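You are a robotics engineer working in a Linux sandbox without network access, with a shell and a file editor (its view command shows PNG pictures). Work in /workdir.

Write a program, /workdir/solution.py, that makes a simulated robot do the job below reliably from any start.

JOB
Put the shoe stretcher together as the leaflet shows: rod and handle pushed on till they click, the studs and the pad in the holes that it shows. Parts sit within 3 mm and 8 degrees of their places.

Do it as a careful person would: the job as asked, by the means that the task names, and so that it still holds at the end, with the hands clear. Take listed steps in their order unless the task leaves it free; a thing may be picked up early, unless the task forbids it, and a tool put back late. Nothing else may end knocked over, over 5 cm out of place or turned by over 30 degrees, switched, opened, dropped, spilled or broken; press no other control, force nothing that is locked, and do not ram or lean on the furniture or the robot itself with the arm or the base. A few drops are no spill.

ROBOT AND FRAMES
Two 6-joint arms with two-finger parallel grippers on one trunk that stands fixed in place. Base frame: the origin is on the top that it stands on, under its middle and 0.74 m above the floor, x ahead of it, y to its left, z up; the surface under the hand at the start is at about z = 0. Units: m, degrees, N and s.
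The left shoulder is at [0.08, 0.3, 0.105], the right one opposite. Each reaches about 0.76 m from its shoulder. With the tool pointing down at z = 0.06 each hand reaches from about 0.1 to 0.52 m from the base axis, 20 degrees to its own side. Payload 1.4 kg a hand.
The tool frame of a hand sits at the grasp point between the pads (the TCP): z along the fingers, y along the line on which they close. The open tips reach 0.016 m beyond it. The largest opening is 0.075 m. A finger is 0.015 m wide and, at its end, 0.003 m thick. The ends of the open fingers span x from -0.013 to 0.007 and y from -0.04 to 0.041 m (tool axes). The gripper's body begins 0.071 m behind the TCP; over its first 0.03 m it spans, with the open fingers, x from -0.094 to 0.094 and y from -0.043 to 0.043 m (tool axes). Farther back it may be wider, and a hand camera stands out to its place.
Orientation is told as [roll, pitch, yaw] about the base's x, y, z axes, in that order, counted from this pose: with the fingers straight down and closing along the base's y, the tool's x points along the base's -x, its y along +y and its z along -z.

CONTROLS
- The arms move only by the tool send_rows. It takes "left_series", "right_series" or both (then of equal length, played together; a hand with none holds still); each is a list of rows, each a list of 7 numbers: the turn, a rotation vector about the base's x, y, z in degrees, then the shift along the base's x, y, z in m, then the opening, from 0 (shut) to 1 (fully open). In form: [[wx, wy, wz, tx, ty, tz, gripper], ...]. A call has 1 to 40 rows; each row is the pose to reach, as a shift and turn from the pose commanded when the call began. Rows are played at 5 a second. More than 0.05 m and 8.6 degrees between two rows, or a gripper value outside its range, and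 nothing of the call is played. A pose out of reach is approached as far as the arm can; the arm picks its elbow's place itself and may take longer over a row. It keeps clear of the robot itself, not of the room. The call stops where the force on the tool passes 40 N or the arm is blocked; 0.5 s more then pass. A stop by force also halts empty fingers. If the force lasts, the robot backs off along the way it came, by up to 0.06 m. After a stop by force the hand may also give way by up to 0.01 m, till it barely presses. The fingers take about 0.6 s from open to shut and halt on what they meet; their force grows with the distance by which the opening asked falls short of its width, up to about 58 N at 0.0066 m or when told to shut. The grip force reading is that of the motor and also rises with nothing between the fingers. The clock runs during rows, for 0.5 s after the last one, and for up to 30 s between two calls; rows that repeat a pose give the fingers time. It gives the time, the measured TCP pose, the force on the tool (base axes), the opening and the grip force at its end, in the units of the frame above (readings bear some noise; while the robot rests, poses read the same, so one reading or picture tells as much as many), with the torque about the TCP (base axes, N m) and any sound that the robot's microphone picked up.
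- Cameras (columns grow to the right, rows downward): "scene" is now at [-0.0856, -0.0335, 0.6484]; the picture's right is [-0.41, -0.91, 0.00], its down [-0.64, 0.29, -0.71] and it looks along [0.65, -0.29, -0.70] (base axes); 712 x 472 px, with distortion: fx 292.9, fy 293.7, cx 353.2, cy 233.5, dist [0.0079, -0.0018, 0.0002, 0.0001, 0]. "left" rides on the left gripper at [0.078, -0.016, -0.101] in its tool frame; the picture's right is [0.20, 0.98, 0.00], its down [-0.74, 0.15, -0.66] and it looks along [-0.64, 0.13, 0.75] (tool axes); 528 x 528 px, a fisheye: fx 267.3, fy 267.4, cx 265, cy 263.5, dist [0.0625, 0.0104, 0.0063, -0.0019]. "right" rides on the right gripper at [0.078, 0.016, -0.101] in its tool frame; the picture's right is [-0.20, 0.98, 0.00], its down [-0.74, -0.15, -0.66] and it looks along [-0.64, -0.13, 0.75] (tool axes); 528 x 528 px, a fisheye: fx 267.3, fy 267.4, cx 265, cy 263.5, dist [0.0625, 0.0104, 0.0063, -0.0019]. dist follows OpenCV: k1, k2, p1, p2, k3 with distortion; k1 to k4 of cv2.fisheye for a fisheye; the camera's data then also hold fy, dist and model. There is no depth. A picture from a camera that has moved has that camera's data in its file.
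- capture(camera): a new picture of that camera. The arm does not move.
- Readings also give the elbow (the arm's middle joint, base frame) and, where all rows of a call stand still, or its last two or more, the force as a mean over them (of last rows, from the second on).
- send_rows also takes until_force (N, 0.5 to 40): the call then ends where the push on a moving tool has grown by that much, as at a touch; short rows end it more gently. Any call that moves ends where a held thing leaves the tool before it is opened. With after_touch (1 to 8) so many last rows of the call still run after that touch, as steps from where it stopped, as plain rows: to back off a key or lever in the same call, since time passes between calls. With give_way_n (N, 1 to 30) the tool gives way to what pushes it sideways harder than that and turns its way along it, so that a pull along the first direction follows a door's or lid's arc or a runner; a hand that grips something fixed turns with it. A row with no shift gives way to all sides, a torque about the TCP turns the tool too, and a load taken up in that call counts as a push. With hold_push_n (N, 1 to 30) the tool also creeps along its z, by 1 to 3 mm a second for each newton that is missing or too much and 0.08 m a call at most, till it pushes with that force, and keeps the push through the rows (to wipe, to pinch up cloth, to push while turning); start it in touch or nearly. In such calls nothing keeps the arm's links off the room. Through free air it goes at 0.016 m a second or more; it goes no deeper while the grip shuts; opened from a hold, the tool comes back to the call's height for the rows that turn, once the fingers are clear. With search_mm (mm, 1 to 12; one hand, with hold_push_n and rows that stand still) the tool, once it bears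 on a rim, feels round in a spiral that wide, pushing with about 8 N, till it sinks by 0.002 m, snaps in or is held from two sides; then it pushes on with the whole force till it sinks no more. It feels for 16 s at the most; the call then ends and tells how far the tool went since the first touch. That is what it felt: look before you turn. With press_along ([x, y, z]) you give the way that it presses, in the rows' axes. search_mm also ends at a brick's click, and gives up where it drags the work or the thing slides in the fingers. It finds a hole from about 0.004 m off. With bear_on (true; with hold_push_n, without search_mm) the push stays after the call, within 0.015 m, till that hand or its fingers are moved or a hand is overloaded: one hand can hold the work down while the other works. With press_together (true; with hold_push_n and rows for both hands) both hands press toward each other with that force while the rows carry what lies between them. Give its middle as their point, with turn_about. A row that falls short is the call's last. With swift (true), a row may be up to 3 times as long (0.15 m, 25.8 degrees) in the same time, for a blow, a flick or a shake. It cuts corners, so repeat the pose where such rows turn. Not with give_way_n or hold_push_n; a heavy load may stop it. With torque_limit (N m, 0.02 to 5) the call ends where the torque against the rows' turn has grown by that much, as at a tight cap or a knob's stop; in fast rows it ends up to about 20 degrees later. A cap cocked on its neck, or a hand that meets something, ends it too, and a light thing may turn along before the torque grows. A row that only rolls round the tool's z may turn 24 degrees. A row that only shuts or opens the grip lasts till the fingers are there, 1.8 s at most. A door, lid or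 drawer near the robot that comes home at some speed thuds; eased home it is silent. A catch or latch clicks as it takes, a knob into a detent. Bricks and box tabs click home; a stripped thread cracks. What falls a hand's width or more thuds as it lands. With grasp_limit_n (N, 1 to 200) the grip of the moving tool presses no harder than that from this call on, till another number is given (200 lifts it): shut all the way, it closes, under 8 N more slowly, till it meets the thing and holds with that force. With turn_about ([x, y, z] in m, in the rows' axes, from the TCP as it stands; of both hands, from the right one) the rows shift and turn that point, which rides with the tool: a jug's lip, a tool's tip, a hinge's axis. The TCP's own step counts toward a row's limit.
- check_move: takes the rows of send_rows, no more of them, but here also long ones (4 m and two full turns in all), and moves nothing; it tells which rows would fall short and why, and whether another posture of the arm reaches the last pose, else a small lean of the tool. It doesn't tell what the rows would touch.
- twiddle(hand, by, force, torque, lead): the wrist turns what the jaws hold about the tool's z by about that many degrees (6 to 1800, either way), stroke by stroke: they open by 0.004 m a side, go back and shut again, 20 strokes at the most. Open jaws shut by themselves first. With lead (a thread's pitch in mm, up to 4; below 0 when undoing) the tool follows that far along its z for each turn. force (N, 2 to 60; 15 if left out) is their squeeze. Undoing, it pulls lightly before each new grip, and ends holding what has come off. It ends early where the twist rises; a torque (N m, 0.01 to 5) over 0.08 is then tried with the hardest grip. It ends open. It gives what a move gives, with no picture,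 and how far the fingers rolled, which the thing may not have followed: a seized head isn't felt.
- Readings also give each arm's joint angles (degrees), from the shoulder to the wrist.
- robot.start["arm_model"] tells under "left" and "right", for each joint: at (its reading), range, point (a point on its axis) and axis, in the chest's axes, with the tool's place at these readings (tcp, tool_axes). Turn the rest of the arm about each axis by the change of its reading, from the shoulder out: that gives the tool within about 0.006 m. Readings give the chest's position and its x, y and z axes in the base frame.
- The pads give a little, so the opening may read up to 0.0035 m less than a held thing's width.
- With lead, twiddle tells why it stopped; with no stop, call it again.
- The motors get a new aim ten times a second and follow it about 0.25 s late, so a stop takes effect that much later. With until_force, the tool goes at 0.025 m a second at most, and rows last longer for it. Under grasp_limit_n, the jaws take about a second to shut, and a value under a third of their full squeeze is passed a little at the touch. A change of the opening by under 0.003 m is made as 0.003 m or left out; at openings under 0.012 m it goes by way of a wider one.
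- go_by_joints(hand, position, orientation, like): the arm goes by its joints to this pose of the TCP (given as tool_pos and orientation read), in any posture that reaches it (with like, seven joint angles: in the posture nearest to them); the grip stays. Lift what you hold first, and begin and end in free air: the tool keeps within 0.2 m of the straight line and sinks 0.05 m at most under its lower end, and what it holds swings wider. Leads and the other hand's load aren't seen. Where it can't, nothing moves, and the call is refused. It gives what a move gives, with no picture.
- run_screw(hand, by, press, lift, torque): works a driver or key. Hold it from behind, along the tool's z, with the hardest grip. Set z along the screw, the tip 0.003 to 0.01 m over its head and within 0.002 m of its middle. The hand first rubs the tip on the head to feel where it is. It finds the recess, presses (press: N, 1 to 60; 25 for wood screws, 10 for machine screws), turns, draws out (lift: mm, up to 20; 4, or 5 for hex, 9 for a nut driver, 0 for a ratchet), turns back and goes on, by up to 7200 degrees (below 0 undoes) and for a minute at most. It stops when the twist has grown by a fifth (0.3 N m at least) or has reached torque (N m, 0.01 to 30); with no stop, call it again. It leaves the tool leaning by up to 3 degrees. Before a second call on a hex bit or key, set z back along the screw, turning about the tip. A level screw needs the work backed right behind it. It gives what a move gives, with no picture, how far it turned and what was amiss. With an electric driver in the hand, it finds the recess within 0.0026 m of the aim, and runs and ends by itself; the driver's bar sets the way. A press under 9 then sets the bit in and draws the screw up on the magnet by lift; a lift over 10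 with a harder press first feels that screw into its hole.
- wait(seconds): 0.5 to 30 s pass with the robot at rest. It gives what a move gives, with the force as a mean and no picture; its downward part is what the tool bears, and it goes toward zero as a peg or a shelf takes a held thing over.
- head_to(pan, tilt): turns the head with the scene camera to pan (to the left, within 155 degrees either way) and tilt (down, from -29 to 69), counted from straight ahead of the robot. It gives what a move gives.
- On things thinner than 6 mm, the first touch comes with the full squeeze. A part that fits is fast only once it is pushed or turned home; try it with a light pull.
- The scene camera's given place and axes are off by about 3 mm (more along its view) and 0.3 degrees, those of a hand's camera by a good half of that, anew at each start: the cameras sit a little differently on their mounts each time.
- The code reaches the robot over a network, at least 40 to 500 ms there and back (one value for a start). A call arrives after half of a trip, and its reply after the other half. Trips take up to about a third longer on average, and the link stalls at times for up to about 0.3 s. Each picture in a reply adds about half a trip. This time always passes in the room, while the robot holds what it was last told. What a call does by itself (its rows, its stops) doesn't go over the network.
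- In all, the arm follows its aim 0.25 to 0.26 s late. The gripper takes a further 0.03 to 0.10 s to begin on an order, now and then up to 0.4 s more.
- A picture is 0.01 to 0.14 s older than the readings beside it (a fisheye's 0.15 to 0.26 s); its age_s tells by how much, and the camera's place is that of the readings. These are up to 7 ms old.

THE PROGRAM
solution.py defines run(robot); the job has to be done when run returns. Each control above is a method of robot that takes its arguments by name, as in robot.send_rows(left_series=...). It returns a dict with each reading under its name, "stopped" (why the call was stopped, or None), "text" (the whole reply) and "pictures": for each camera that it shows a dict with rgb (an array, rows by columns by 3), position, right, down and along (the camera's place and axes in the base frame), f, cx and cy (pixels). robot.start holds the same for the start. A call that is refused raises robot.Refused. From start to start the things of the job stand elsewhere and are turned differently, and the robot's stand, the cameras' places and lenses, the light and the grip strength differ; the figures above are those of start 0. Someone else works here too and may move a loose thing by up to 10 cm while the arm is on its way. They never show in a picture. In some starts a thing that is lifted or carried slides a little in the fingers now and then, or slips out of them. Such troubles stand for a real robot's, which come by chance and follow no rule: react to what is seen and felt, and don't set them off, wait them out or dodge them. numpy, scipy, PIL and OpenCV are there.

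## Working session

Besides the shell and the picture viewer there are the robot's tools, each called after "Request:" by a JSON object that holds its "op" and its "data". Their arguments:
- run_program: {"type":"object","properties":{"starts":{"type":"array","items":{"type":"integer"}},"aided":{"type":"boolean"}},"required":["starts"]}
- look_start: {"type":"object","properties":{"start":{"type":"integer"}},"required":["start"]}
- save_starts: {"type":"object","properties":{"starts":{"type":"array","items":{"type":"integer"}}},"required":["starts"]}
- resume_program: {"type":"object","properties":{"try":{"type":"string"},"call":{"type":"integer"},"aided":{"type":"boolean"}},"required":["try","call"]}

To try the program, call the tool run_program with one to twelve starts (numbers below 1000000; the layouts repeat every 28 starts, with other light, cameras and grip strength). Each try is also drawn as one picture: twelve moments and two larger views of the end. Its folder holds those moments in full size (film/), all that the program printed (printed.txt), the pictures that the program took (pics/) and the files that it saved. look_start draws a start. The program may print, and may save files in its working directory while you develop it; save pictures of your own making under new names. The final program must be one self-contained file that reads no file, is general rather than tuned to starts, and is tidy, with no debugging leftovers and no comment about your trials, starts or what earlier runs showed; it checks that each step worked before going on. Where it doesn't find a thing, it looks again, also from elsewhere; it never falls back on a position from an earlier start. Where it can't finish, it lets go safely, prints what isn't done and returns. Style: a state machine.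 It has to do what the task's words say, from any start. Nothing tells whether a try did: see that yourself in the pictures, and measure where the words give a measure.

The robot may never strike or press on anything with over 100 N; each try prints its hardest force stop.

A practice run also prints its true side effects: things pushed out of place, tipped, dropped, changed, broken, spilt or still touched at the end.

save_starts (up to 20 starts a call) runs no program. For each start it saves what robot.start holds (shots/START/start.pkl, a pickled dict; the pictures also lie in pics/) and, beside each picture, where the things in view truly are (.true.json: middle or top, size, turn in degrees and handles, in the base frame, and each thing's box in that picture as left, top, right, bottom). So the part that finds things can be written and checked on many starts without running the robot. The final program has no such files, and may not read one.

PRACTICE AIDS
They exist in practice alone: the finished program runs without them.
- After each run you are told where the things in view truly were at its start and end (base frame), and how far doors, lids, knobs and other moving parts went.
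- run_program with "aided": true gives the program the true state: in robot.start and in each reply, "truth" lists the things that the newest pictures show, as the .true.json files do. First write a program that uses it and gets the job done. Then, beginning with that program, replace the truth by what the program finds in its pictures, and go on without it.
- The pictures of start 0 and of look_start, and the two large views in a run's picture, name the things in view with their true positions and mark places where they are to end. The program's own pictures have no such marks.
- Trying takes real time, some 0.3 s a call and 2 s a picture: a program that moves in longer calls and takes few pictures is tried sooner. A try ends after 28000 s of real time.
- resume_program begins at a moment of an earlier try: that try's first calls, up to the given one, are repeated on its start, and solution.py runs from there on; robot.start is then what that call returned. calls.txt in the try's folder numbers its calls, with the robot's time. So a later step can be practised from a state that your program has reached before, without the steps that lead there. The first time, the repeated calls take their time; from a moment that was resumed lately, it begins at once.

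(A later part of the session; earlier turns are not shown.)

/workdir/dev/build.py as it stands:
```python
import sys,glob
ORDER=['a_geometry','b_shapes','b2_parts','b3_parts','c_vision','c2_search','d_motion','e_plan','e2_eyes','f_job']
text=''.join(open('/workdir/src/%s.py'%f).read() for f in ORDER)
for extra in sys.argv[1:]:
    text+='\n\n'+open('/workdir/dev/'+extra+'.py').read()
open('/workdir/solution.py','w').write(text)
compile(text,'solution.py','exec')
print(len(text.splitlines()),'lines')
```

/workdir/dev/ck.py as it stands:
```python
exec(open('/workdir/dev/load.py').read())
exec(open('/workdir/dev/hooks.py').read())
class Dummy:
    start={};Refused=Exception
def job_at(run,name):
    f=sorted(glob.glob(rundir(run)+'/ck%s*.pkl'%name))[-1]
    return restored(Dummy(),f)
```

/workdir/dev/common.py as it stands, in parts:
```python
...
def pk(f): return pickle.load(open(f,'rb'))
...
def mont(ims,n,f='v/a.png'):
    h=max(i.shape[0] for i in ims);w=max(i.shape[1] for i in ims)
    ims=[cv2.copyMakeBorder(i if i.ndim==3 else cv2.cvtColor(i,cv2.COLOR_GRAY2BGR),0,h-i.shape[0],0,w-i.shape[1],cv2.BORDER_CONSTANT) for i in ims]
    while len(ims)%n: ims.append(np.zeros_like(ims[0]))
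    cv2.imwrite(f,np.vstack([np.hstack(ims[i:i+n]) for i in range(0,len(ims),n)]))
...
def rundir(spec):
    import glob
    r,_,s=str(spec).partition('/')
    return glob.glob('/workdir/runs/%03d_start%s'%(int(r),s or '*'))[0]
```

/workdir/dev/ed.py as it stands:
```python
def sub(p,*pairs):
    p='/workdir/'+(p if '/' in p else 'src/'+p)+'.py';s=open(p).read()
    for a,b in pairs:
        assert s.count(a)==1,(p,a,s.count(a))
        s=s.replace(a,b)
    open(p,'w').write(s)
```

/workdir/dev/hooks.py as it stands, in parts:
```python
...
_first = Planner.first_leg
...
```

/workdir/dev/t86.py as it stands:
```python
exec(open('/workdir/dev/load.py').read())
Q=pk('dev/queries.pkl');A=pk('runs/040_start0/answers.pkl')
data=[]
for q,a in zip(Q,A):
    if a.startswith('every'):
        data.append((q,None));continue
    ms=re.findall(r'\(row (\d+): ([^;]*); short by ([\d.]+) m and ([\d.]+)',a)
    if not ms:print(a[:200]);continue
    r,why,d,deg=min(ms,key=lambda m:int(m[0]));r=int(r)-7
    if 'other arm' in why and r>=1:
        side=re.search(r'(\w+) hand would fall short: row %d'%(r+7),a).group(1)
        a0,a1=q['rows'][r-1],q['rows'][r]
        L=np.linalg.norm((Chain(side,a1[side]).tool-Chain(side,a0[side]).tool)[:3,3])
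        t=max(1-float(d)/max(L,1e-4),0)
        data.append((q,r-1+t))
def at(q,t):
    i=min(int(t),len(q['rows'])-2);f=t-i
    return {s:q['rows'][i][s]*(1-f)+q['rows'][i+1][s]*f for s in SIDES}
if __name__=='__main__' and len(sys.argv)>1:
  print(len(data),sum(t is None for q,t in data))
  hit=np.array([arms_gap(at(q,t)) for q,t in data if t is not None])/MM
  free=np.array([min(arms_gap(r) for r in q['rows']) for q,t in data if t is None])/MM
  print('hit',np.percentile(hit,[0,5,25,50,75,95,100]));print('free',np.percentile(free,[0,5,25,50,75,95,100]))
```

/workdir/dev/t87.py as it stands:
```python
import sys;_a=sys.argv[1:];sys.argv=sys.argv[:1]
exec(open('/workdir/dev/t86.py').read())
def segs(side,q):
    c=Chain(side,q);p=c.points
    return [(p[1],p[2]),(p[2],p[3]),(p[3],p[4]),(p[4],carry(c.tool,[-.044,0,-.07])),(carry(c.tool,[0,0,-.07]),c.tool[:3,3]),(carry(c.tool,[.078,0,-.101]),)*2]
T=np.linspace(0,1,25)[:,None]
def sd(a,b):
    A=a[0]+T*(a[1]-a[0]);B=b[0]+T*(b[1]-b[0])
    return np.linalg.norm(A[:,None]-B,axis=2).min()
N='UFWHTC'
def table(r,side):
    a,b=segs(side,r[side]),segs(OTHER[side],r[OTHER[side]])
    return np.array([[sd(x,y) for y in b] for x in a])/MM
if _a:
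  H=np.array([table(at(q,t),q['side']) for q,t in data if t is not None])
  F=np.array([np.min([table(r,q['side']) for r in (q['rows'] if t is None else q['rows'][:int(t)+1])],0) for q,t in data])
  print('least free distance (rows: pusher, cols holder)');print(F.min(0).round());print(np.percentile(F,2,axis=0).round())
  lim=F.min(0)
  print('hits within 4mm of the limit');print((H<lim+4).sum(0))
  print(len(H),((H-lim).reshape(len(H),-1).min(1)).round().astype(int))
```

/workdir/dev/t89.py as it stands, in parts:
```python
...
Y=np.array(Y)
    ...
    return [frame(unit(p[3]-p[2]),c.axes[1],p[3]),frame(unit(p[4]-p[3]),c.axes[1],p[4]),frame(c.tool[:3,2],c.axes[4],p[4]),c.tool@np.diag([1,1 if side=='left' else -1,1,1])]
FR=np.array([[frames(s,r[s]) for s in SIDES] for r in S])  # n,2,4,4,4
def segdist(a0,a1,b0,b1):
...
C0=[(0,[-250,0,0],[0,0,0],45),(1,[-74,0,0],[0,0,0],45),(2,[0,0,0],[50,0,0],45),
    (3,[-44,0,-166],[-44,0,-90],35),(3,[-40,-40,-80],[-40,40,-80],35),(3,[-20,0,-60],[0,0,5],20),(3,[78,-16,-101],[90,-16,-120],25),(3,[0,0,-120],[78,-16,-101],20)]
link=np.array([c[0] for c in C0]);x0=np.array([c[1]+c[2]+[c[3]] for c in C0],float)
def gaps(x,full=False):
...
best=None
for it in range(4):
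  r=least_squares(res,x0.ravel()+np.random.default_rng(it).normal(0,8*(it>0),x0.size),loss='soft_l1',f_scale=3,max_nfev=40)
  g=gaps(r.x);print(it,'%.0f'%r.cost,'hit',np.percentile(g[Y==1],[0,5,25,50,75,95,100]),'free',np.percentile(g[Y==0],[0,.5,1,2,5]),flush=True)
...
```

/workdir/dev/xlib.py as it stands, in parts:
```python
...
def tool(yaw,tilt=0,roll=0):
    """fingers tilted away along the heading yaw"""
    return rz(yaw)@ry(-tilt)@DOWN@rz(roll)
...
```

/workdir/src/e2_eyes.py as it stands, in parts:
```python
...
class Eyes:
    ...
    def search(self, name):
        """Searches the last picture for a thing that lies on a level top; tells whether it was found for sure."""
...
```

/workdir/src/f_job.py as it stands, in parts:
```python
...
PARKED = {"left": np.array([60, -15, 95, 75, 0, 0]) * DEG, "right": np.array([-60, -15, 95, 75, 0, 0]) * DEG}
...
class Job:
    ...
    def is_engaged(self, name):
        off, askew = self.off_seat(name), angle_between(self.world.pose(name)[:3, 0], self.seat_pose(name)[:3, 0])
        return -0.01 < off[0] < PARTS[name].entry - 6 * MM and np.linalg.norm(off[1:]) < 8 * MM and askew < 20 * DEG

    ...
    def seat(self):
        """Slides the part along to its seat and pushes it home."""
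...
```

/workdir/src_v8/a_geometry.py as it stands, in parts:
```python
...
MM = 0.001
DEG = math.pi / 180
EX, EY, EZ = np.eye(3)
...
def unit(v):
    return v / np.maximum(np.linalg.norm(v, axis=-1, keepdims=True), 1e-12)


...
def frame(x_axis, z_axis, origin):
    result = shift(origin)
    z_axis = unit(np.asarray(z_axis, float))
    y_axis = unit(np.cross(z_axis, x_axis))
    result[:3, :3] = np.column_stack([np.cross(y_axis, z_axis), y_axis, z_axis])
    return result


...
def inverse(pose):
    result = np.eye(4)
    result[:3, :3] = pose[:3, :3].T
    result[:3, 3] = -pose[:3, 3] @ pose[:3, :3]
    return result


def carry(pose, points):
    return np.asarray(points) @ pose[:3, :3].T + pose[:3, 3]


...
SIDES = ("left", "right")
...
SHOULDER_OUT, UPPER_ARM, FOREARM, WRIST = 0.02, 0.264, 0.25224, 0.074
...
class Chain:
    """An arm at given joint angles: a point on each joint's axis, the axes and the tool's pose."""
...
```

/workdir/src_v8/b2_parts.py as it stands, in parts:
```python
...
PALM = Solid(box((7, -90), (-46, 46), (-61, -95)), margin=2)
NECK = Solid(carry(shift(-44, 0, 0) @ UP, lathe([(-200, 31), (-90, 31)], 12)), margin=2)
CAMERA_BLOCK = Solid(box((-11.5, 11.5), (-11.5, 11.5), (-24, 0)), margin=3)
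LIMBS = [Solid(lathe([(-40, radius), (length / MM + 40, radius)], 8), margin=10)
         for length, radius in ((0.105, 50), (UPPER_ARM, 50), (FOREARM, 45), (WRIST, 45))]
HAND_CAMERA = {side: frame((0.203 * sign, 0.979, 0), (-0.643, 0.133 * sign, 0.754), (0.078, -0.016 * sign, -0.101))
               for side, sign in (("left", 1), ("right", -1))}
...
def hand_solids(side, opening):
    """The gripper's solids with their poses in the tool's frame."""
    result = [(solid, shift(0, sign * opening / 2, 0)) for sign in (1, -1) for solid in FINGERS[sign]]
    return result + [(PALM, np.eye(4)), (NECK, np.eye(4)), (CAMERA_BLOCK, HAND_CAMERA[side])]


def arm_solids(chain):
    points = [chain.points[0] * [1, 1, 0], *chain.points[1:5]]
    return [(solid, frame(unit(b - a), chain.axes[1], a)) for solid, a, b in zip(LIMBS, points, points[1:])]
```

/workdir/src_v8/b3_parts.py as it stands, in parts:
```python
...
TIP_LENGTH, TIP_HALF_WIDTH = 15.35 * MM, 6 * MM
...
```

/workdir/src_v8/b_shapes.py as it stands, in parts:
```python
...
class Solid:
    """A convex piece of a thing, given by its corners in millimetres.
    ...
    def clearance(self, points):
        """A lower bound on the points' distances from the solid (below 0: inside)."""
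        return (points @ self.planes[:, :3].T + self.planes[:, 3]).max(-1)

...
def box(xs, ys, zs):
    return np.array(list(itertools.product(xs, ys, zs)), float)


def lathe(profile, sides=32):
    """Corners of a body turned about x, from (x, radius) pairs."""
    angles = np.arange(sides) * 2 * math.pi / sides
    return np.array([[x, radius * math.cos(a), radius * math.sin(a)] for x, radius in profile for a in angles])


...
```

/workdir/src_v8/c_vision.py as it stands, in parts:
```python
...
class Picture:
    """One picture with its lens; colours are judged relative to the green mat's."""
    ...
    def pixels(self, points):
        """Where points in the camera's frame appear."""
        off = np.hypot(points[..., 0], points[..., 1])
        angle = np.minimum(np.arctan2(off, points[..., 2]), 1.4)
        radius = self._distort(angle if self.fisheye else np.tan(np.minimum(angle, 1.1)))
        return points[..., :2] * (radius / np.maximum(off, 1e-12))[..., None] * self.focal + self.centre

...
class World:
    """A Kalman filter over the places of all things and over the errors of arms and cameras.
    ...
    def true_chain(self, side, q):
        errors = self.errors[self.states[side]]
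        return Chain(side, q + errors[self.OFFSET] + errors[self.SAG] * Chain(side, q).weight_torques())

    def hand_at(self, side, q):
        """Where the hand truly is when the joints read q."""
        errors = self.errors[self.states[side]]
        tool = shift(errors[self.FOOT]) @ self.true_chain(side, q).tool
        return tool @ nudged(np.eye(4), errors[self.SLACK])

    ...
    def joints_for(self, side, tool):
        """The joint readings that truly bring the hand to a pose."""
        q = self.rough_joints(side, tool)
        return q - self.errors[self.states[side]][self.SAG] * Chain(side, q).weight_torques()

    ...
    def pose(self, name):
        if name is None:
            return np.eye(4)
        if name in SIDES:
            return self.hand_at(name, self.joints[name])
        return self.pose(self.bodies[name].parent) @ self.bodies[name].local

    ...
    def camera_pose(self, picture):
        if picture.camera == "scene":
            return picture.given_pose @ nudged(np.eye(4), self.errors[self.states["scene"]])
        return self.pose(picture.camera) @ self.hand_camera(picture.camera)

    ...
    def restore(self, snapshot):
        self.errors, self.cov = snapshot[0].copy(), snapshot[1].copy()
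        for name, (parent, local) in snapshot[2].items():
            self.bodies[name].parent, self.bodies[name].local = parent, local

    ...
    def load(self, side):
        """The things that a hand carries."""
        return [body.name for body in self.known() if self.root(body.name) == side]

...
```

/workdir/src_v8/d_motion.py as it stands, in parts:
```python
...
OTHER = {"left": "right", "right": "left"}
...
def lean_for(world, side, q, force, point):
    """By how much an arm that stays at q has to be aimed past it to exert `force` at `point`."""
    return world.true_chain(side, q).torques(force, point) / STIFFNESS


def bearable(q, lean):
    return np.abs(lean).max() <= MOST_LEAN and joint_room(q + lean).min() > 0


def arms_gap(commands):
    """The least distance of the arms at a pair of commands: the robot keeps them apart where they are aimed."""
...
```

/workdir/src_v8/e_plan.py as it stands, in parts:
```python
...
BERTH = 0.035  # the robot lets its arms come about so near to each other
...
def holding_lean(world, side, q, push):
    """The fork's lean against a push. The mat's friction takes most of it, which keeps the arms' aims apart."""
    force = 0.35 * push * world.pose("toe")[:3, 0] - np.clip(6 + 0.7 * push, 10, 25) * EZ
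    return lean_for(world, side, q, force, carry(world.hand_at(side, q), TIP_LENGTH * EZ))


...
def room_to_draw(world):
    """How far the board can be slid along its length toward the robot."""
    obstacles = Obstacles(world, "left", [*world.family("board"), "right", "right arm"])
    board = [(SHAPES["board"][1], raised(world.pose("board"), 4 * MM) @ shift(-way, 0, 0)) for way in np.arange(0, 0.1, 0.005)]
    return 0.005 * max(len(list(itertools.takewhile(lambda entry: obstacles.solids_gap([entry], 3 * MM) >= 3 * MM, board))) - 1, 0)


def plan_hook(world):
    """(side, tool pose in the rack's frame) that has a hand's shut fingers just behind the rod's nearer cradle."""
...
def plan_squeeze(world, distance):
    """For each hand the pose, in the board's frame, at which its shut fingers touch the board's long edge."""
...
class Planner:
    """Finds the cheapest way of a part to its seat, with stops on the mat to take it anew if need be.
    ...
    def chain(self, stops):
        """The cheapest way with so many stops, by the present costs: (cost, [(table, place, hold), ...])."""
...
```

View /workdir/v/a.png

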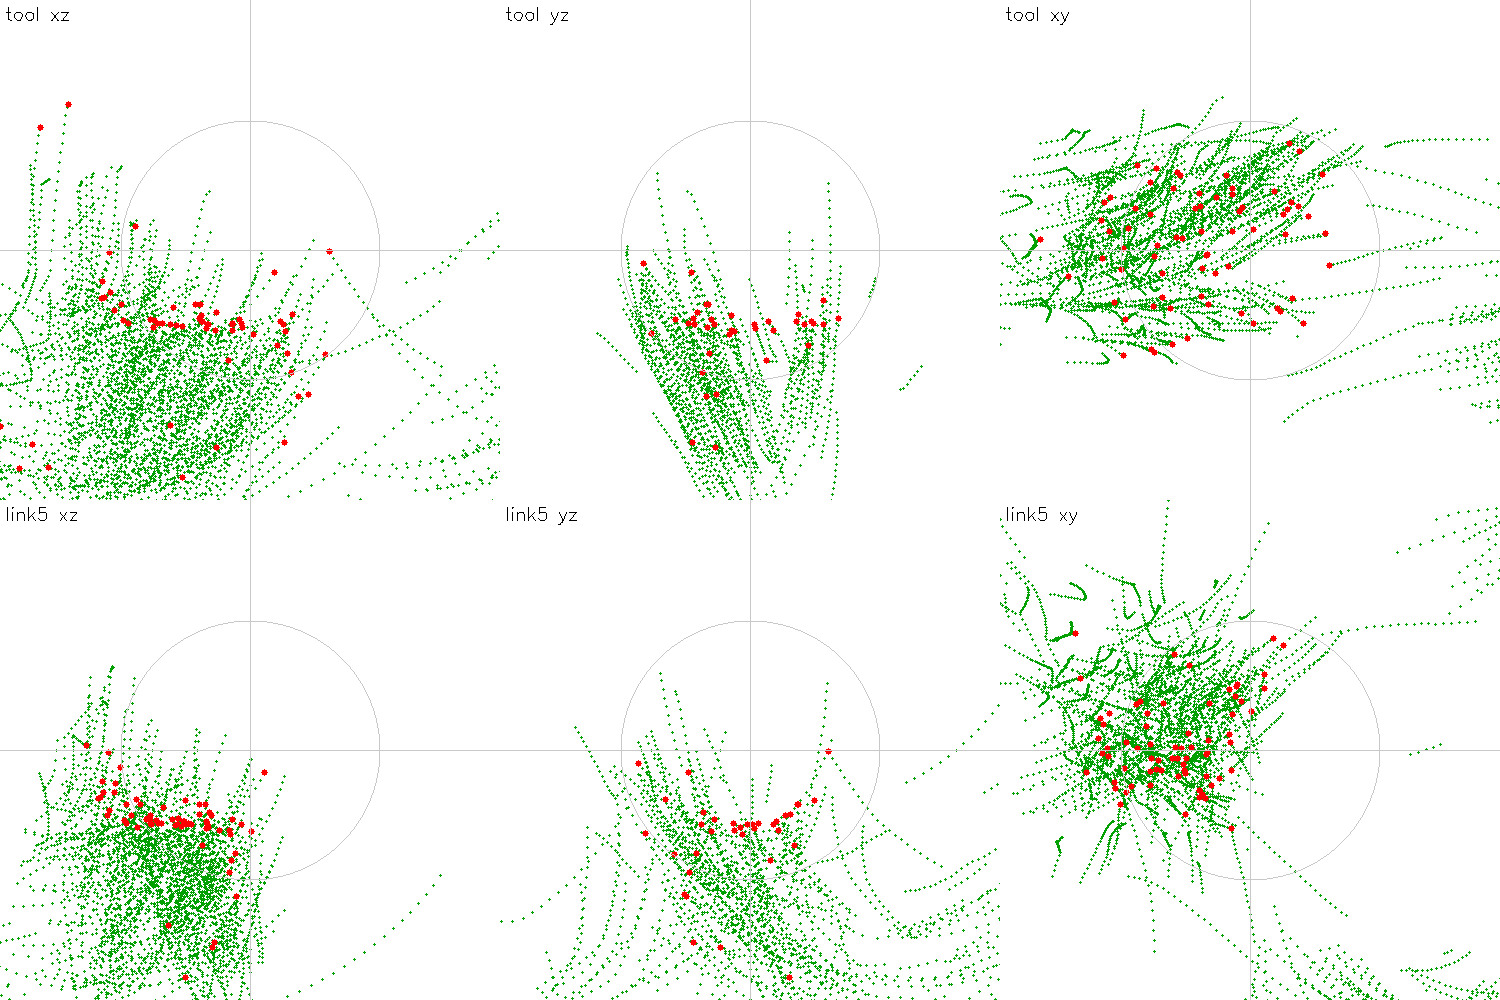

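```bash
cd /workdir && python3 - <<'E'
s=open('dev/t89.py').read()
a=s.index('C0=[');b=s.index('link=np')
s=s[:a]+'''C0=[(0,[-250,0,0],[0,0,0],35),(1,[-74,0,0],[-60,-60,0],35),(1,[0,-20,0],[0,-85,0],35),(2,[0,0,0],[20,0,0],35),
    (3,[-44,0,-140],[-44,0,-90],30),(3,[-40,-30,-80],[-40,30,-80],25),(3,[-20,0,-60],[0,0,5],15),(3,[78,-16,-101],[88,-16,-115],15)]
'''+s[b:]
s=s.replace("link=np.array","if 1:link=np.array").replace("range(4)","range(1)").replace("max_nfev=40","max_nfev=25").replace("*.04]","*.08]")
s=s.replace("FR=np.array","keep=np.array([y==1 or arms_gap(r)<.08 for r,y in zip(S,Y)]);S=[r for r,k in zip(S,keep) if k];Y=Y[keep];print(len(S))\nFR=np.array")
open('dev/t89.py','w').write(s)
E
time OMP_NUM_THREADS=1 python3 dev/t89.py | sed 's/np.int64//g'
```

```text
2231
0 630 hit [-3.86 -2.51 -0.31  1.57  3.19  9.09 13.38] free [-5.76 -2.65 -2.18 -1.72 -0.33]
[[-253.   39.  -10.   25.   59.    8.   -1.]
 [-234.  -56.   36.  -14. -104.   18.    6.]
 [  34.    2.    9.    8. -129.  -18.    2.]
 [  27.  -83.    3.   76.   22.  -30.    1.]
 [  52.   17. -136. -153.  -34. -127.    1.]
 [ -87.  -33. -100.  -89.   47.  -96.    1.]
 [ -11.    9.  -10.   14.  -60.    1.    3.]
 [ 136.   18. -114.   66.  -47. -133.    2.]]
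Counter({((2), (7)): 41, ((3), (7)): 6, ((3), (4)): 5, ((2), (4)): 5, ((1), (7)): 4, ((2), (5)): 3, ((2), (6)): 3, ((2), (3)): 2, ((3), (3)): 2, ((0), (1)): 2, ((0), (4)): 2, ((3), (5)): 2, ((3), (6)): 2, ((2), (2)): 1, ((0), (2)): 1, ((1), (1)): 1})
real	0m26.599s
user	0m23.546s
sys	0m3.047s
```

```bash
cd /workdir && python3 - <<'E'
s=open('dev/t89.py').read()
s=s.replace("(x-x0.ravel())*.08]","(x-x0.ravel())*np.tile([.25]*6+[1.],len(C0))]").replace("loss='soft_l1',f_scale=3,","")
open('dev/t89.py','w').write(s)
E
time OMP_NUM_THREADS=1 python3 dev/t89.py | sed 's/np.int64//g'
```

```text
2231
0 4525 hit [-10.85  -2.81   0.04   2.91   6.67  13.59  25.86] free [-21.08 -12.74 -10.38  -6.89  -1.18]
[[-249.   -2.  -11.  -47.   24.   -2.   31.]
 [ -77.  -11.   34.  -78.  -75.  -15.   25.]
 [  11.  -21.   -5.    7.  -92.   -2.   16.]
 [   7.  -14.  -13.   14.   16.  -10.   20.]
 [ -54.  -23. -138.  -63.  -11.  -55.   22.]
 [ -37.  -23. -102.  -67.   51.  -81.   13.]
 [ -15.  -13.  -61.   14.  -20.   13.   17.]
 [  97.  -21. -114.  101.   -8. -119.    7.]]
Counter({((2), (7)): 38, ((3), (7)): 13, ((0), (1)): 7, ((1), (1)): 5, ((2), (5)): 5, ((1), (2)): 3, ((2), (6)): 2, ((3), (6)): 2, ((3), (4)): 2, ((0), (2)): 2, ((1), (7)): 1, ((2), (3)): 1, ((2), (4)): 1})
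real	0m26.507s
user	0m22.829s
sys	0m3.676s
```

```bash
cd /workdir && cat > dev/t91.py <<'E'
exec(open('/workdir/dev/load.py').read())
MOTOR=Solid(lathe([(0,30),(95,30)],10))
ims=[]
for f in sys.argv[1:]:
    p=pk(f);d,_=load_start(0);w=World(d);w.restore(p['after']);w.joints=p['joints'];pic=Picture('scene',p['reply']['pictures']['scene']);cam=w.camera_pose(pic);k=4
    for side in SIDES:
        im=cv2.resize(np.ascontiguousarray(pic.raw[...,::-1].astype(np.uint8)),None,fx=k,fy=k,interpolation=cv2.INTER_CUBIC)
        c=w.true_chain(side,w.joints[side])
        for so,P,col in [(MOTOR,frame(-c.axes[4],c.axes[1],c.points[4]),(0,0,255))]+[(s,P,(0,255,0)) for s,P in arm_solids(c)[2:]]+[(s,w.pose(side)@P,(255,255,0)) for s,P in hand_solids(side,.07)[4:]]:
            px=pic.pixels(carry(inverse(cam)@P,so.corners))*k
            cv2.polylines(im,[cv2.convexHull(px.astype(np.int32))],True,col,1)
        u,v=(pic.pixels(carry(inverse(cam),c.points[4]))*k).astype(int)
        if 60*k<u<650*k and 0<v<400*k:ims.append(im[max(v-250,0):max(v-250,0)+560,max(u-250,0):u+250])
mont(ims[:6],3)
E
for r in 035_start39515 035_start28009 035_start35675 035_start47207; do echo runs/$r/p001.pkl; done | xargs python3 dev/t91.py
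```

```text
(no output)
```

View /workdir/v/a.png

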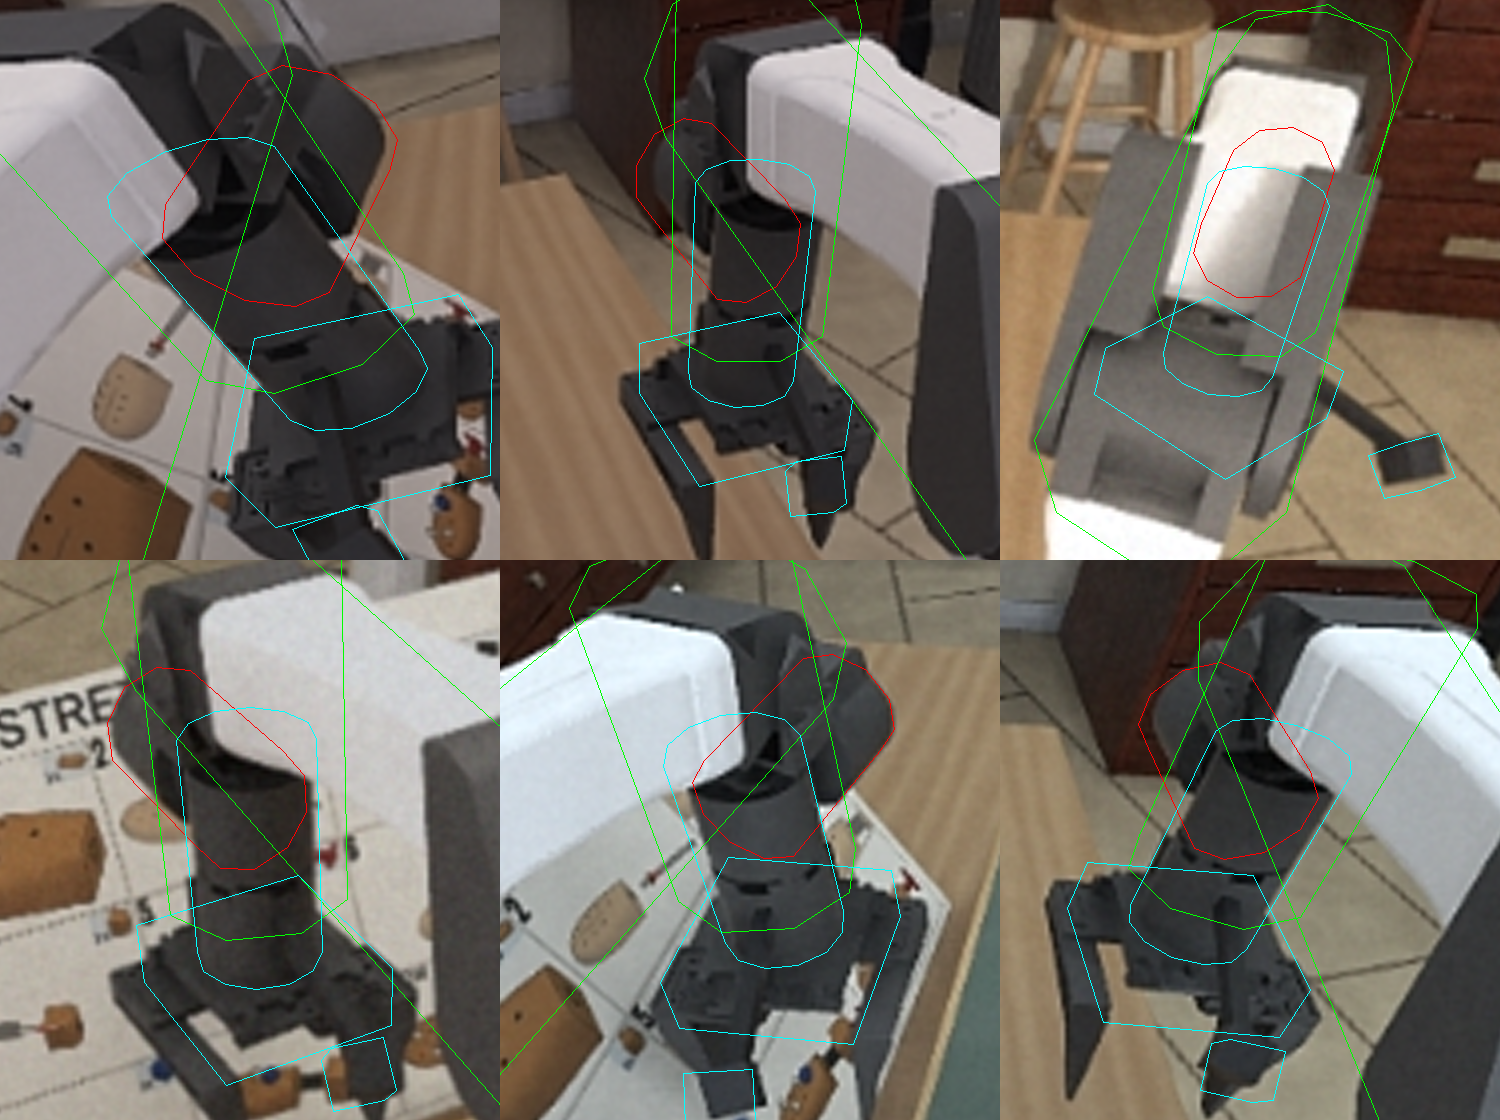

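```bash
cd /workdir && grep -n "^class Solid" -A42 src/b_shapes.py | cut -c1-170; grep -n "arm_solids\|arms_gap\|BERTH" src/*.py | cut -c1-190
cat > dev/t92.py <<'E'
import sys;sys.argv=sys.argv[:1]
exec(open('/workdir/dev/t86.py').read())
def cyl(a,b,r):return Solid(lathe([(a,r),(b,r)],12))
BR=Solid(np.vstack([box((-14,),(-5,5),(-135,-125)),box((80,),(-5,5),(-125,-115))]))
def parts(side,q):
    c=Chain(side,q);p=c.points
    limbs=[(FA,frame(unit(p[3]-p[2]),c.axes[1],p[2])),(WR,frame(unit(p[4]-p[3]),c.axes[1],p[3])),(MO,frame(-c.axes[4],c.axes[1],p[4])),(L5,frame(c.tool[:3,2],c.axes[4],p[4]))]
    hand=[(s,c.tool@P) for s,P in hand_solids(side,.03)]
    return limbs,hand
FA=cyl(-30,252+30,33);WR=cyl(-30,74,33);MO=cyl(25,92,31);L5=cyl(-30,40,31)
def tab(r):
    P={s:parts(s,r[s]) for s in SIDES};out=[]
    for s in SIDES:
        pts=[carry(T,so.probes) for so,T in P[s][0]+P[s][1]]
        out.append([[so.clearance(carry(inverse(T),x)).min() for x in pts] for so,T in P[OTHER[s]][0]])
    return np.min(out,0)/MM
H=np.array([tab(at(q,t)) for q,t in data if t is not None])
F=np.array([np.min([tab(r) for r in (q['rows'] if t is None else q['rows'][:int(t)+1])[::-4]],0) for q,t in data])
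print('cols FA WR MO L5 tip root tip root PALM NECK CAM');print(F.min(0).round());print(np.percentile(F,2,axis=0).round())
for i in range(4):
  for j in range(H.shape[2]):
    g=[h.min().round().astype(int).item() for h in H if np.unravel_index(h.argmin(),h.shape)==(i,j)]
    if g:print(i,j,sorted(g))
E
python3 dev/t92.py
```

```text
3:class Solid:
4-    """A convex piece of a thing, given by its corners in millimetres.
5-
6-    colour: what its outline is matched to (None: it only hides and blocks). roughness: how far the
7-    model may be off. margin: by how much it is widened where it hides other things. upright: it is
8-    the bright band on a mirroring rod, which stays on top however the rod is rolled.
9-    """
10-
11-    def __init__(self, corners, colour=None, roughness=0.1, margin=0.5, opaque=True, samples=70, blur=0.3,
12-                 upright=False):
13-        hull = ConvexHull(np.asarray(corners, float) * MM)
14-        self.corners = hull.points[hull.vertices]
15-        self.colour, self.opaque, self.samples, self.blur = colour, opaque, samples, blur
16-        self.roughness, self.margin, self.upright = roughness * MM, margin * MM, upright
17-        self.centre = (self.corners.min(0) + self.corners.max(0)) / 2
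18-        self.radius = np.linalg.norm(self.corners - self.centre, axis=1).max()
19-        _, first, plane_of = np.unique(np.round(hull.equations, 6) + 0.0, axis=0, return_index=True, return_inverse=True)
20-        self.planes, plane_of = hull.equations[first], plane_of.ravel()
21-        self.thickness = max(np.ptp(self.corners, axis=0).min(), np.sort(np.ptp(self.corners, axis=0))[1] / 2)
22-        edges = [(*np.delete(hull.simplices[i], k), plane_of[i], plane_of[j])
23-                 for i, row in enumerate(hull.neighbors) for k, j in enumerate(row) if plane_of[i] < plane_of[j]]
24-        edges = np.array(edges)
25-        self.edge_ends, self.edge_planes = hull.points[edges[:, :2]], edges[:, 2:]
26-        gap = np.clip(self.radius / 8, 2.5 * MM, 20 * MM)
27-        along = np.vstack([np.linspace(a, b, 2 + int(np.linalg.norm(b - a) / gap)) for a, b in self.edge_ends])
28-        along = along[np.argsort(-np.linalg.norm(along - self.centre, axis=1))]
29-        self.probes = along[np.unique(np.round(along / gap), axis=0, return_index=True)[1]]
30-
31-    def clearance(self, points):
32-        """A lower bound on the points' distances from the solid (below 0: inside)."""
33-        return (points @ self.planes[:, :3].T + self.planes[:, 3]).max(-1)
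34-
35-    def span(self, eye, rays, margin):
36-        """The distances at which rays enter and leave the solid."""
37-        height = self.planes[:, :3] @ eye + self.planes[:, 3] - margin
38-        closing = rays @ self.planes[:, :3].T
39-        distance = -height / np.where(np.abs(closing) < 1e-12, 1e-12, closing)
40-        entering = closing <= -1e-12
41-        return np.where(entering, distance, -np.inf).max(1), np.where(entering, np.inf, distance).min(1)
42-
43-    def outline(self, eye, spacing):
44-        """Points on the outline as seen from `eye`, `spacing` radians apart, and their outward normals."""
45-        facing = self.planes[:, :3] @ eye + self.planes[:, 3] > 0
src/b2_parts.py:111:def arm_solids(chain):
src/c_vision.py:369:                           for solid, pose in arm_solids(self.true_chain(side, self.joints[side]))]
src/d_motion.py:59:        hand, limbs = self.world.hand_at(self.side, q), arm_solids(self.world.true_chain(self.side, q))
src/d_motion.py:135:def arms_gap(commands):
src/d_motion.py:138:    limbs = {side: arm_solids(chains[side])[1:] for side in SIDES}
src/e_plan.py:11:BERTH = 0.035  # the robot lets its arms come about so near to each other
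src/e_plan.py:222:        return [(solid, tool @ pose) for solid, pose in hand_solids(OTHER[side], FORK_OPENING)] + arm_solids(chain)
src/e_plan.py:254:            return arms_gap({side: q + force * lean, other: fork + holding_lean(world, other, fork, force)}) > 0
src/e_plan.py:260:            cost += 4 * max(BERTH + 0.01 - min(arms_gap({side: q, other: fork}) for q in postures), 0) / 0.01
src/f_job.py:183:            arms_gap({side: world.joints_for(side, backed_off(tool, way)), other: fork}) > BERTH + 0.01 for way in (0, HOVER))
cols FA WR MO L5 tip root tip root PALM NECK CAM
[[ 15.  13. -23.   8.  52.   0.  46.  -9. -22. -12.  -3.]
 [ 14.  16. -29.   1.  26. -15.  21. -22. -26. -21. -15.]
 [-21. -25.  -8. -24.   5. -20.   4. -29. -23. -26. -26.]
 [  8.   2. -17.  -3.  -4. -17. -12. -27. -28. -24. -26.]]
[[ 28.  33.   4.  41.  62.  42.  68.  39.  29.  40.  18.]
 [ 34.  34.  -0.  29.  40.  13.  41.  11.  -1.  18.   2.]
 [  6.   1.   2.  -1.  14.  -1.  31.  -6. -18.  -4. -22.]
 [ 43.  24.  -1.  20.  10.  -5.  20.  -9. -14.   8.  -6.]]
0 2 [-5, 6, 7]
1 2 [6]
1 10 [4, 4]
2 1 [12]
2 2 [-1]
2 3 [1]
2 4 [13, 14]
2 5 [6]
2 7 [10]
2 8 [-4, -1, 3, 16]
2 9 [5, 5]
2 10 [-2, -2, -2, -1, -1, -1, -1, 0, 0, 0, 0, 0, 0, 0, 0, 0, 0, 0, 0, 0, 0, 1, 1, 1, 1, 1, 2, 2, 2, 2, 2, 2, 2, 3, 3, 3, 3, 5]
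3 2 [0, 4]
3 5 [2]
3 6 [1]
3 8 [-9, -4, -1, 2, 3, 4]
3 10 [-7, -6, -6, -5, -5, -5, -5, -4, -4, -3, -3, -2, -1, 3, 13]
```

```bash
cd /workdir && python3 - <<'E'
exec(open('/workdir/dev/ed.py').read())
sub('b2_parts',
('''LIMBS = [Solid(lathe([(-40, radius), (length / MM + 40, radius)], 8), margin=10)
         for length, radius in ((0.105, 50), (UPPER_ARM, 50), (FOREARM, 45), (WRIST, 45))]
''','''LIMBS = [Solid(lathe([(-40, 50), (145, 50)], 8), margin=10), Solid(lathe([(-40, 50), (UPPER_ARM / MM + 40, 50)], 8), margin=10),
         Solid(lathe([(-40, 45), (FOREARM / MM + 30, 34)], 12), margin=15),
         Solid(lathe([(-30, 34), (WRIST / MM + 35, 33)], 12), margin=15),
         Solid(lathe([(0, 31), (92, 31)], 12), margin=5)]  # the fifth joint's motor stands out from the wrist
'''),
('''    points = [chain.points[0] * [1, 1, 0], *chain.points[1:5]]''','''    points = [chain.points[0] * [1, 1, 0], *chain.points[1:5], chain.points[4] - chain.axes[4]]'''))
sub('e_plan',
('BERTH = 0.035  # the robot lets its arms come about so near to each other','LEAST_BERTH, BERTH = 0.006, 0.03  # the robot lets its arms\' aims come so near to each other; and a comfortable gap'),
('holding_lean(world, other, fork, force)}) > 0','holding_lean(world, other, fork, force)}) > LEAST_BERTH'),
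('4 * max(BERTH + 0.01 - min','4 * max(BERTH - min'))
sub('f_job',('> BERTH + 0.01 for way','> BERTH for way'))
E
python3 dev/t86.py 1
cat > dev/t93.py <<'E'
exec(open('/workdir/dev/ck.py').read())
def maxpush(w,P,side,q,fork,k=.35,dn=.7):
    other=OTHER[side];lean=lean_for(w,side,q,-P.seat[:3,0],P.seat[:3,3]);fq=w.joints_for(other,w.pose('toe')@fork)
    for F in range(2,42,2):
        hl=lean_for(w,other,fq,k*F*w.pose('toe')[:3,0]-np.clip(6+dn*F,10,25)*EZ,carry(w.hand_at(other,fq),TIP_LENGTH*EZ))
        if not bearable(q,F*lean):return '%dL'%(F-2)
        if arms_gap({side:q+F*lean,other:fq+hl})<LEAST_BERTH:return '%dX'%(F-2)
    return '40'
runs=sys.argv[1:] or ['35/39515','35/28009','35/43348','35/51042','35/35675','35/47207','35/54869','31/602','31/613','31/600','31/608','29/1009','29/2047','29/300']
for run in runs:
  for name in ('rod','handle'):
    L=open(rundir(run)+'/printed.txt').read()
    m=re.search(r'PLAN %s \[call (\d+)'%name,L)
    job,_=job_at(run,'%03d_PLAN'%int(m.group(1)));w=job.world;t0=time.time()
    P=Planner(w,name);leg=_first(P)
    if leg is None:print(run,name,'NONE');continue
    tb,pl,h=P.entries[-1];side,g=P.holds[h];q=w.joints_for(side,tb.poses[pl]@g.tool);f=P.forks[side]
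    print(run.ljust(9),int(run.split('/')[1])%28,name.ljust(6),'cost %.1f legs %d'%(P.cost,len(P.entries)//2),side,'x%.0f'%(g.point[0]/MM),np.round(q/DEG).astype(int),'fork %.0f'%(math.atan2(-f[0,2],-f[2,2])/DEG),'push',[maxpush(w,P,side,q,f,k) for k in (0,.35,.7)],'%.0fs'%(time.time()-t0),flush=True)
E
python3 dev/t93.py
```

```text
293 211
hit [-10.17  -4.41  -1.02   0.55   2.76  10.49  16.08]
free [-31.61 -26.3   -5.55   9.02  22.63  42.92  56.09]
35/39515  7 rod    cost 2.7 legs 1 right x80 [ 37  27 106   7 -22  57] fork -35 push ['34L', '34L', '20X'] 2s
35/39515  7 handle cost 5.5 legs 1 right x26 [50 42 69 47 35 55] fork -35 push ['30X', '36L', '34X'] 0s
35/28009  9 rod    cost 2.3 legs 1 right x65 [-3 25 93 44 -6 46] fork -40 push ['26L', '26L', '12X'] 1s
35/28009  9 handle cost 4.5 legs 1 right x26 [ 1 28 91 36 25 47] fork -40 push ['32L', '24X', '32L'] 0s
35/43348  4 rod    cost 4.5 legs 1 right x80 [ 34  37 100  -3 -46  50] fork -25 push ['36L', '36L', '36L'] 3s
35/43348  4 handle cost 10.2 legs 2 left x26 [-30  22  99  35 -16 -31] fork -25 push ['24L', '24L', '22X'] 1s
35/51042  26 rod    cost 2.0 legs 1 right x80 [-4 25 94 45 -3 42] fork -40 push ['26L', '26L', '20X'] 1s
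35/51042  26 handle cost 3.2 legs 1 right x26 [ 1 30 87 43 23 42] fork -40 push ['30L', '28X', '26X'] 0s
35/35675  3 rod    cost 0.5 legs 1 right x80 [-28  17 110  63 -18  64] fork -40 push ['38L', '38L', '38L'] 0s
35/35675  3 handle cost 0.3 legs 1 right x26 [-30  15 108  60  -4  63] fork -40 push ['34L', '34L', '34L'] 0s
35/47207  27 rod    cost 3.6 legs 1 right x80 [ 40  45  65  48 -22  41] fork -30 push ['28L', '28L', '28L'] 2s
35/47207  27 handle cost 10.4 legs 2 right x26 [52 48 59 44 30 41] fork -25 push ['34L', '34L', '30X'] 1s
35/54869  17 rod    cost 0.6 legs 1 right x80 [-26  15 113  60 -18  62] fork -40 push ['38L', '38L', '38L'] 0s
35/54869  17 handle cost 0.1 legs 1 right x26 [-30  13 110  58  -4  59] fork -40 push ['34L', '34L', '34L'] 0s
31/602    14 rod    cost 1.2 legs 1 right x80 [45 39 73 52 -1 56] fork -35 push ['32L', '32L', '26X'] 1s
31/602    14 handle cost 4.5 legs 1 right x26 [51 42 69 47 34 56] fork -30 push ['36L', '36L', '34X'] 0s
31/613    25 rod    cost 3.7 legs 1 right x65 [ 39  44  69  50 -23  44] fork -30 push ['28L', '28L', '22X'] 3s
31/613    25 handle cost 11.2 legs 2 left x26 [-31  25  94  37 -18 -29] fork -35 push ['24L', '24L', '22X'] 1s
31/600    12 rod    cost 3.7 legs 1 right x80 [ 39  47  64  50 -24  41] fork -30 push ['28L', '28L', '28L'] 3s
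31/600    12 handle cost 10.9 legs 2 left x26 [-32  22 100  28 -20 -26] fork -30 push ['24L', '24L', '22X'] 1s
31/608    20 rod    cost 3.8 legs 1 right x80 [ 34  41  81  31 -36  41] fork -30 push ['32L', '32L', '28X'] 3s
31/608    20 handle cost 11.4 legs 2 left x26 [-30  26  93  38 -16 -29] fork -35 push ['24L', '24L', '24L'] 1s
29/1009   1 rod    cost 0.4 legs 1 right x80 [ 10  31  87  53 -19  62] fork -35 push ['34L', '34L', '34L'] 0s
29/1009   1 handle cost 1.1 legs 1 right x26 [16 34 78 58 16 67] fork -35 push ['30L', '30L', '30L'] 0s
29/2047   3 rod    cost 0.5 legs 1 right x80 [-27  17 110  63 -18  64] fork -40 push ['38L', '38L', '38L'] 0s
29/2047   3 handle cost 0.3 legs 1 right x26 [-33  12 111  59  -4  64] fork -40 push ['34L', '34L', '34L'] 0s
29/300    20 rod    cost 3.5 legs 1 right x80 [ 36  34  94  16 -28  47] fork -35 push ['32L', '32L', '24X'] 3s
29/300    20 handle cost 11.1 legs 2 right x26 [50 51 55 49 30 41] fork -30 push ['32X', '34L', '30X'] 1s
```

```bash
cd /workdir && cat > dev/t94.py <<'E'
exec(open('/workdir/dev/ck.py').read())
import io
for run in sys.argv[1:]:
  L=open(rundir(run)+'/printed.txt').read();out=[]
  for m in re.finditer(r'\nPLAN (\w+) \[call (\d+).*\n   plan cost (\S+)',L):
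    name=m.group(1)
    if name in('rod',):continue
    job,_=job_at(run,'%03d_PLAN'%int(m.group(2)));w=job.world
    held=job.held();P=Planner(w,name,job.is_engaged(name) and not held,held);leg=_first(P)
    if abs(P.cost-float(m.group(3)))>.6:out.append('%s@%s %s>%.1f'%(name,m.group(2),m.group(3),P.cost))
  for m in re.finditer(r'\n(DRAW_BOARD|RETURN_BOARD|DRAW_RACK) (\w+) \[call (\d+)',L):
    job,_=job_at(run,'%03d_%s'%(int(m.group(3)),m.group(1)));w=job.world
    if m.group(1)=='DRAW_RACK':out.append('hook %s'%(plan_hook(w) is not None))
    elif m.group(1)=='DRAW_BOARD' or abs(job.drawn)>.02:out.append('squeeze %s'%(plan_squeeze(w,-room_to_draw(w) if m.group(1)=='DRAW_BOARD' else job.drawn) is not None))
  print(run,int(run.split('/')[1])%28,*out,flush=True)
E
export OMP_NUM_THREADS=1; (python3 dev/t94.py 35/39515 35/28009 35/43348 35/51042 35/35675 35/47207 35/54869 > v/a.txt 2>&1 &  python3 dev/t94.py 31/602 31/613 31/600 31/608 31/595 29/1009 29/300 > v/b.txt 2>&1; wait); cat v/a.txt v/b.txt
```

```text
35/39515 7 heel@280 13.6>12.8 heel@297 15.9>14.2 heel@309 11.5>9.8 heel@317 6.0>5.2 heel@330 6.0>5.2 heel@339 2.9>2.1 squeeze True squeeze True
35/28009 9 handle@283 2.9>4.5
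35/43348 4 heel@365 4.4>8.3 heel@383 3.6>7.5 heel@391 0.1>4.5 squeeze True hook True squeeze True
35/51042 26 spacer@165 2.1>1.3 heel@204 10.6>11.3 heel@226 4.4>5.2 handle@286 2.4>3.2
35/35675 3
35/47207 27 heel@150 7.0>13.6 heel@170 4.7>11.5 heel@179 0.7>7.3 handle@278 5.8>6.8 hook True
35/54869 17
31/602 14 spacer@99 5.3>6.3 spacer@115 4.7>7.0 spacer@123 1.3>3.5 heel@178 8.9>9.7 heel@198 6.9>7.7 heel@207 2.9>3.7 heel@245 0.7>6.3 squeeze True squeeze True
31/613 25 heel@148 12.6>15.2 heel@169 5.7>9.0 heel@177 0.7>3.9 handle@251 9.8>11.2 handle@265 10.0>11.5 handle@273 5.8>6.5 hook False
31/600 12 heel@179 6.3>5.4 heel@196 5.2>8.0 heel@204 1.4>4.8 handle@276 12.2>10.9 handle@294 9.9>9.0 handle@345 3.8>7.6 squeeze True hook True squeeze True
31/608 20 heel@151 8.0>9.4 heel@168 4.8>6.5 heel@176 1.0>3.7 handle@247 10.3>11.4 handle@259 8.3>9.5 hook False
31/595 7 heel@140 13.3>12.4 heel@157 15.2>13.7 heel@169 12.3>10.1 heel@174 16.3>13.6 heel@182 7.3>5.4 heel@195 7.1>5.2 heel@204 4.1>2.1 heel@238 8.3>5.4 heel@258 7.7>5.3 heel@267 5.1>2.1 heel@302 8.9>5.7 heel@314 5.0>3.8 heel@352 8.8>5.7 heel@365 4.9>3.6 handle@416 8.7>9.6 handle@435 6.8>7.4 handle@479 1.2>2.0 squeeze True squeeze True
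29/1009 1 heel@107 7.0>8.5 heel@131 3.3>4.8
29/300 20 spacer@72 5.0>6.2 spacer@89 4.1>5.3 spacer@97 0.6>1.8 heel@149 7.7>10.4 heel@174 4.6>7.4 heel@182 0.4>3.2 handle@254 10.3>11.1 handle@268 8.3>10.6 handle@276 5.8>9.1 hook False
```

```bash
cd /workdir && cat > dev/t95.py <<'E'
exec(open('/workdir/dev/ck.py').read())
for run in sys.argv[1:]:
  L=open(rundir(run)+'/printed.txt').read();out=[]
  for m in re.finditer(r'\n(LET_GO|ENGAGE) (heel|spacer|handle|rod) \[call (\d+)',L):
    job,_=job_at(run,'%03d_%s'%(int(m.group(3)),m.group(1)));w=job.world;r=job.rig
    out.append('%s%s %.0f/%.0f'%(m.group(2)[:2],m.group(1)[0],arms_gap(r.command)/MM,arms_gap(w.joints)/MM))
  for m in re.finditer(r'\n(DRAW_RACK) (\w+) \[call (\d+)',L):
    job,_=job_at(run,'%03d_%s'%(int(m.group(3)),m.group(1)));w=job.world;w.joints=dict(PARKED)
    out.append('hook %s'%(plan_hook(w) is not None))
  ev=[re.findall(r'\n([A-Z_]+ \w+) \[',L[:m.start()])[-1] for m in re.finditer('other arm',L)]
  print(run,int(run.split('/')[1])%28,*out,[e for e in ev if e!='SEAT rod'],flush=True)
E
python3 dev/t95.py 35/43348 35/47207 31/602 31/613 31/600 31/608 29/1009 29/300 35/28009
```

```text
35/43348 4 roE 78/93 roL 66/68 roL 56/59 roL 58/58 roL 59/59 roL 53/53 roL 35/39 spE 25/26 spL 27/29 heE 21/18 heL 24/26 haE 31/30 haL 30/32 hook True []
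35/47207 27 roE 110/111 roL 85/85 spE 19/16 spL 30/30 heE 16/11 heL 20/20 haE 30/27 haL 27/28 hook True []
31/602 14 roE 123/116 roL 100/100 spE 18/17 spL 30/30 heE 100/95 heE 97/91 heL 65/64 haE 91/86 haL 83/84 []
31/613 25 roE 110/103 roL 79/77 spE 39/39 spL 40/41 heE 27/20 heL 28/29 haE 38/35 haL 37/37 hook True []
31/600 12 roE 113/106 roL 81/82 spE 39/37 spL 40/41 heE 17/12 heL 21/22 haE 24/16 haL 20/21 hook True ['MAKE_ROOM stud1']
31/608 20 roE 101/95 roL 75/74 spE 39/36 spL 38/40 heE 23/19 heL 26/27 haE 35/32 haL 32/33 hook True []
29/1009 1 roE 114/110 roL 97/95 spE 107/139 spL 68/66 heE 151/146 heL 99/98 haE 107/146 haL 132/133 []
29/300 20 roE 96/88 roL 71/72 spE 24/21 spL 34/35 heE 22/17 heL 25/25 haE 28/25 haL 25/25 hook True []
35/28009 9 roE 64/78 roL 73/73 roL 78/78 roL 78/77 roL 77/77 roL 87/80 spE 114/103 spL 64/65 heE 108/94 heL 84/86 haE 113/91 haL 84/85 []
```

```bash
cd /workdir && python3 - <<'E'
exec(open('/workdir/dev/ed.py').read())
sub('e_plan',('0.006, 0.03  #','0.006, 0.025  #'),('4 * max(BERTH - min','3 * max(BERTH - min'))
E
python3 dev/build.py hooks; python3 -c "
for l,b in ((7,61000),(9,62000),(4,63000),(26,64000),(27,65000),(12,66000),(20,67000)):print(b+(l-b)%28,end=', ')"
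```

```text
2680 lines
61019, 62001, 63004, 64006, 65015, 66008, 67024, 
```

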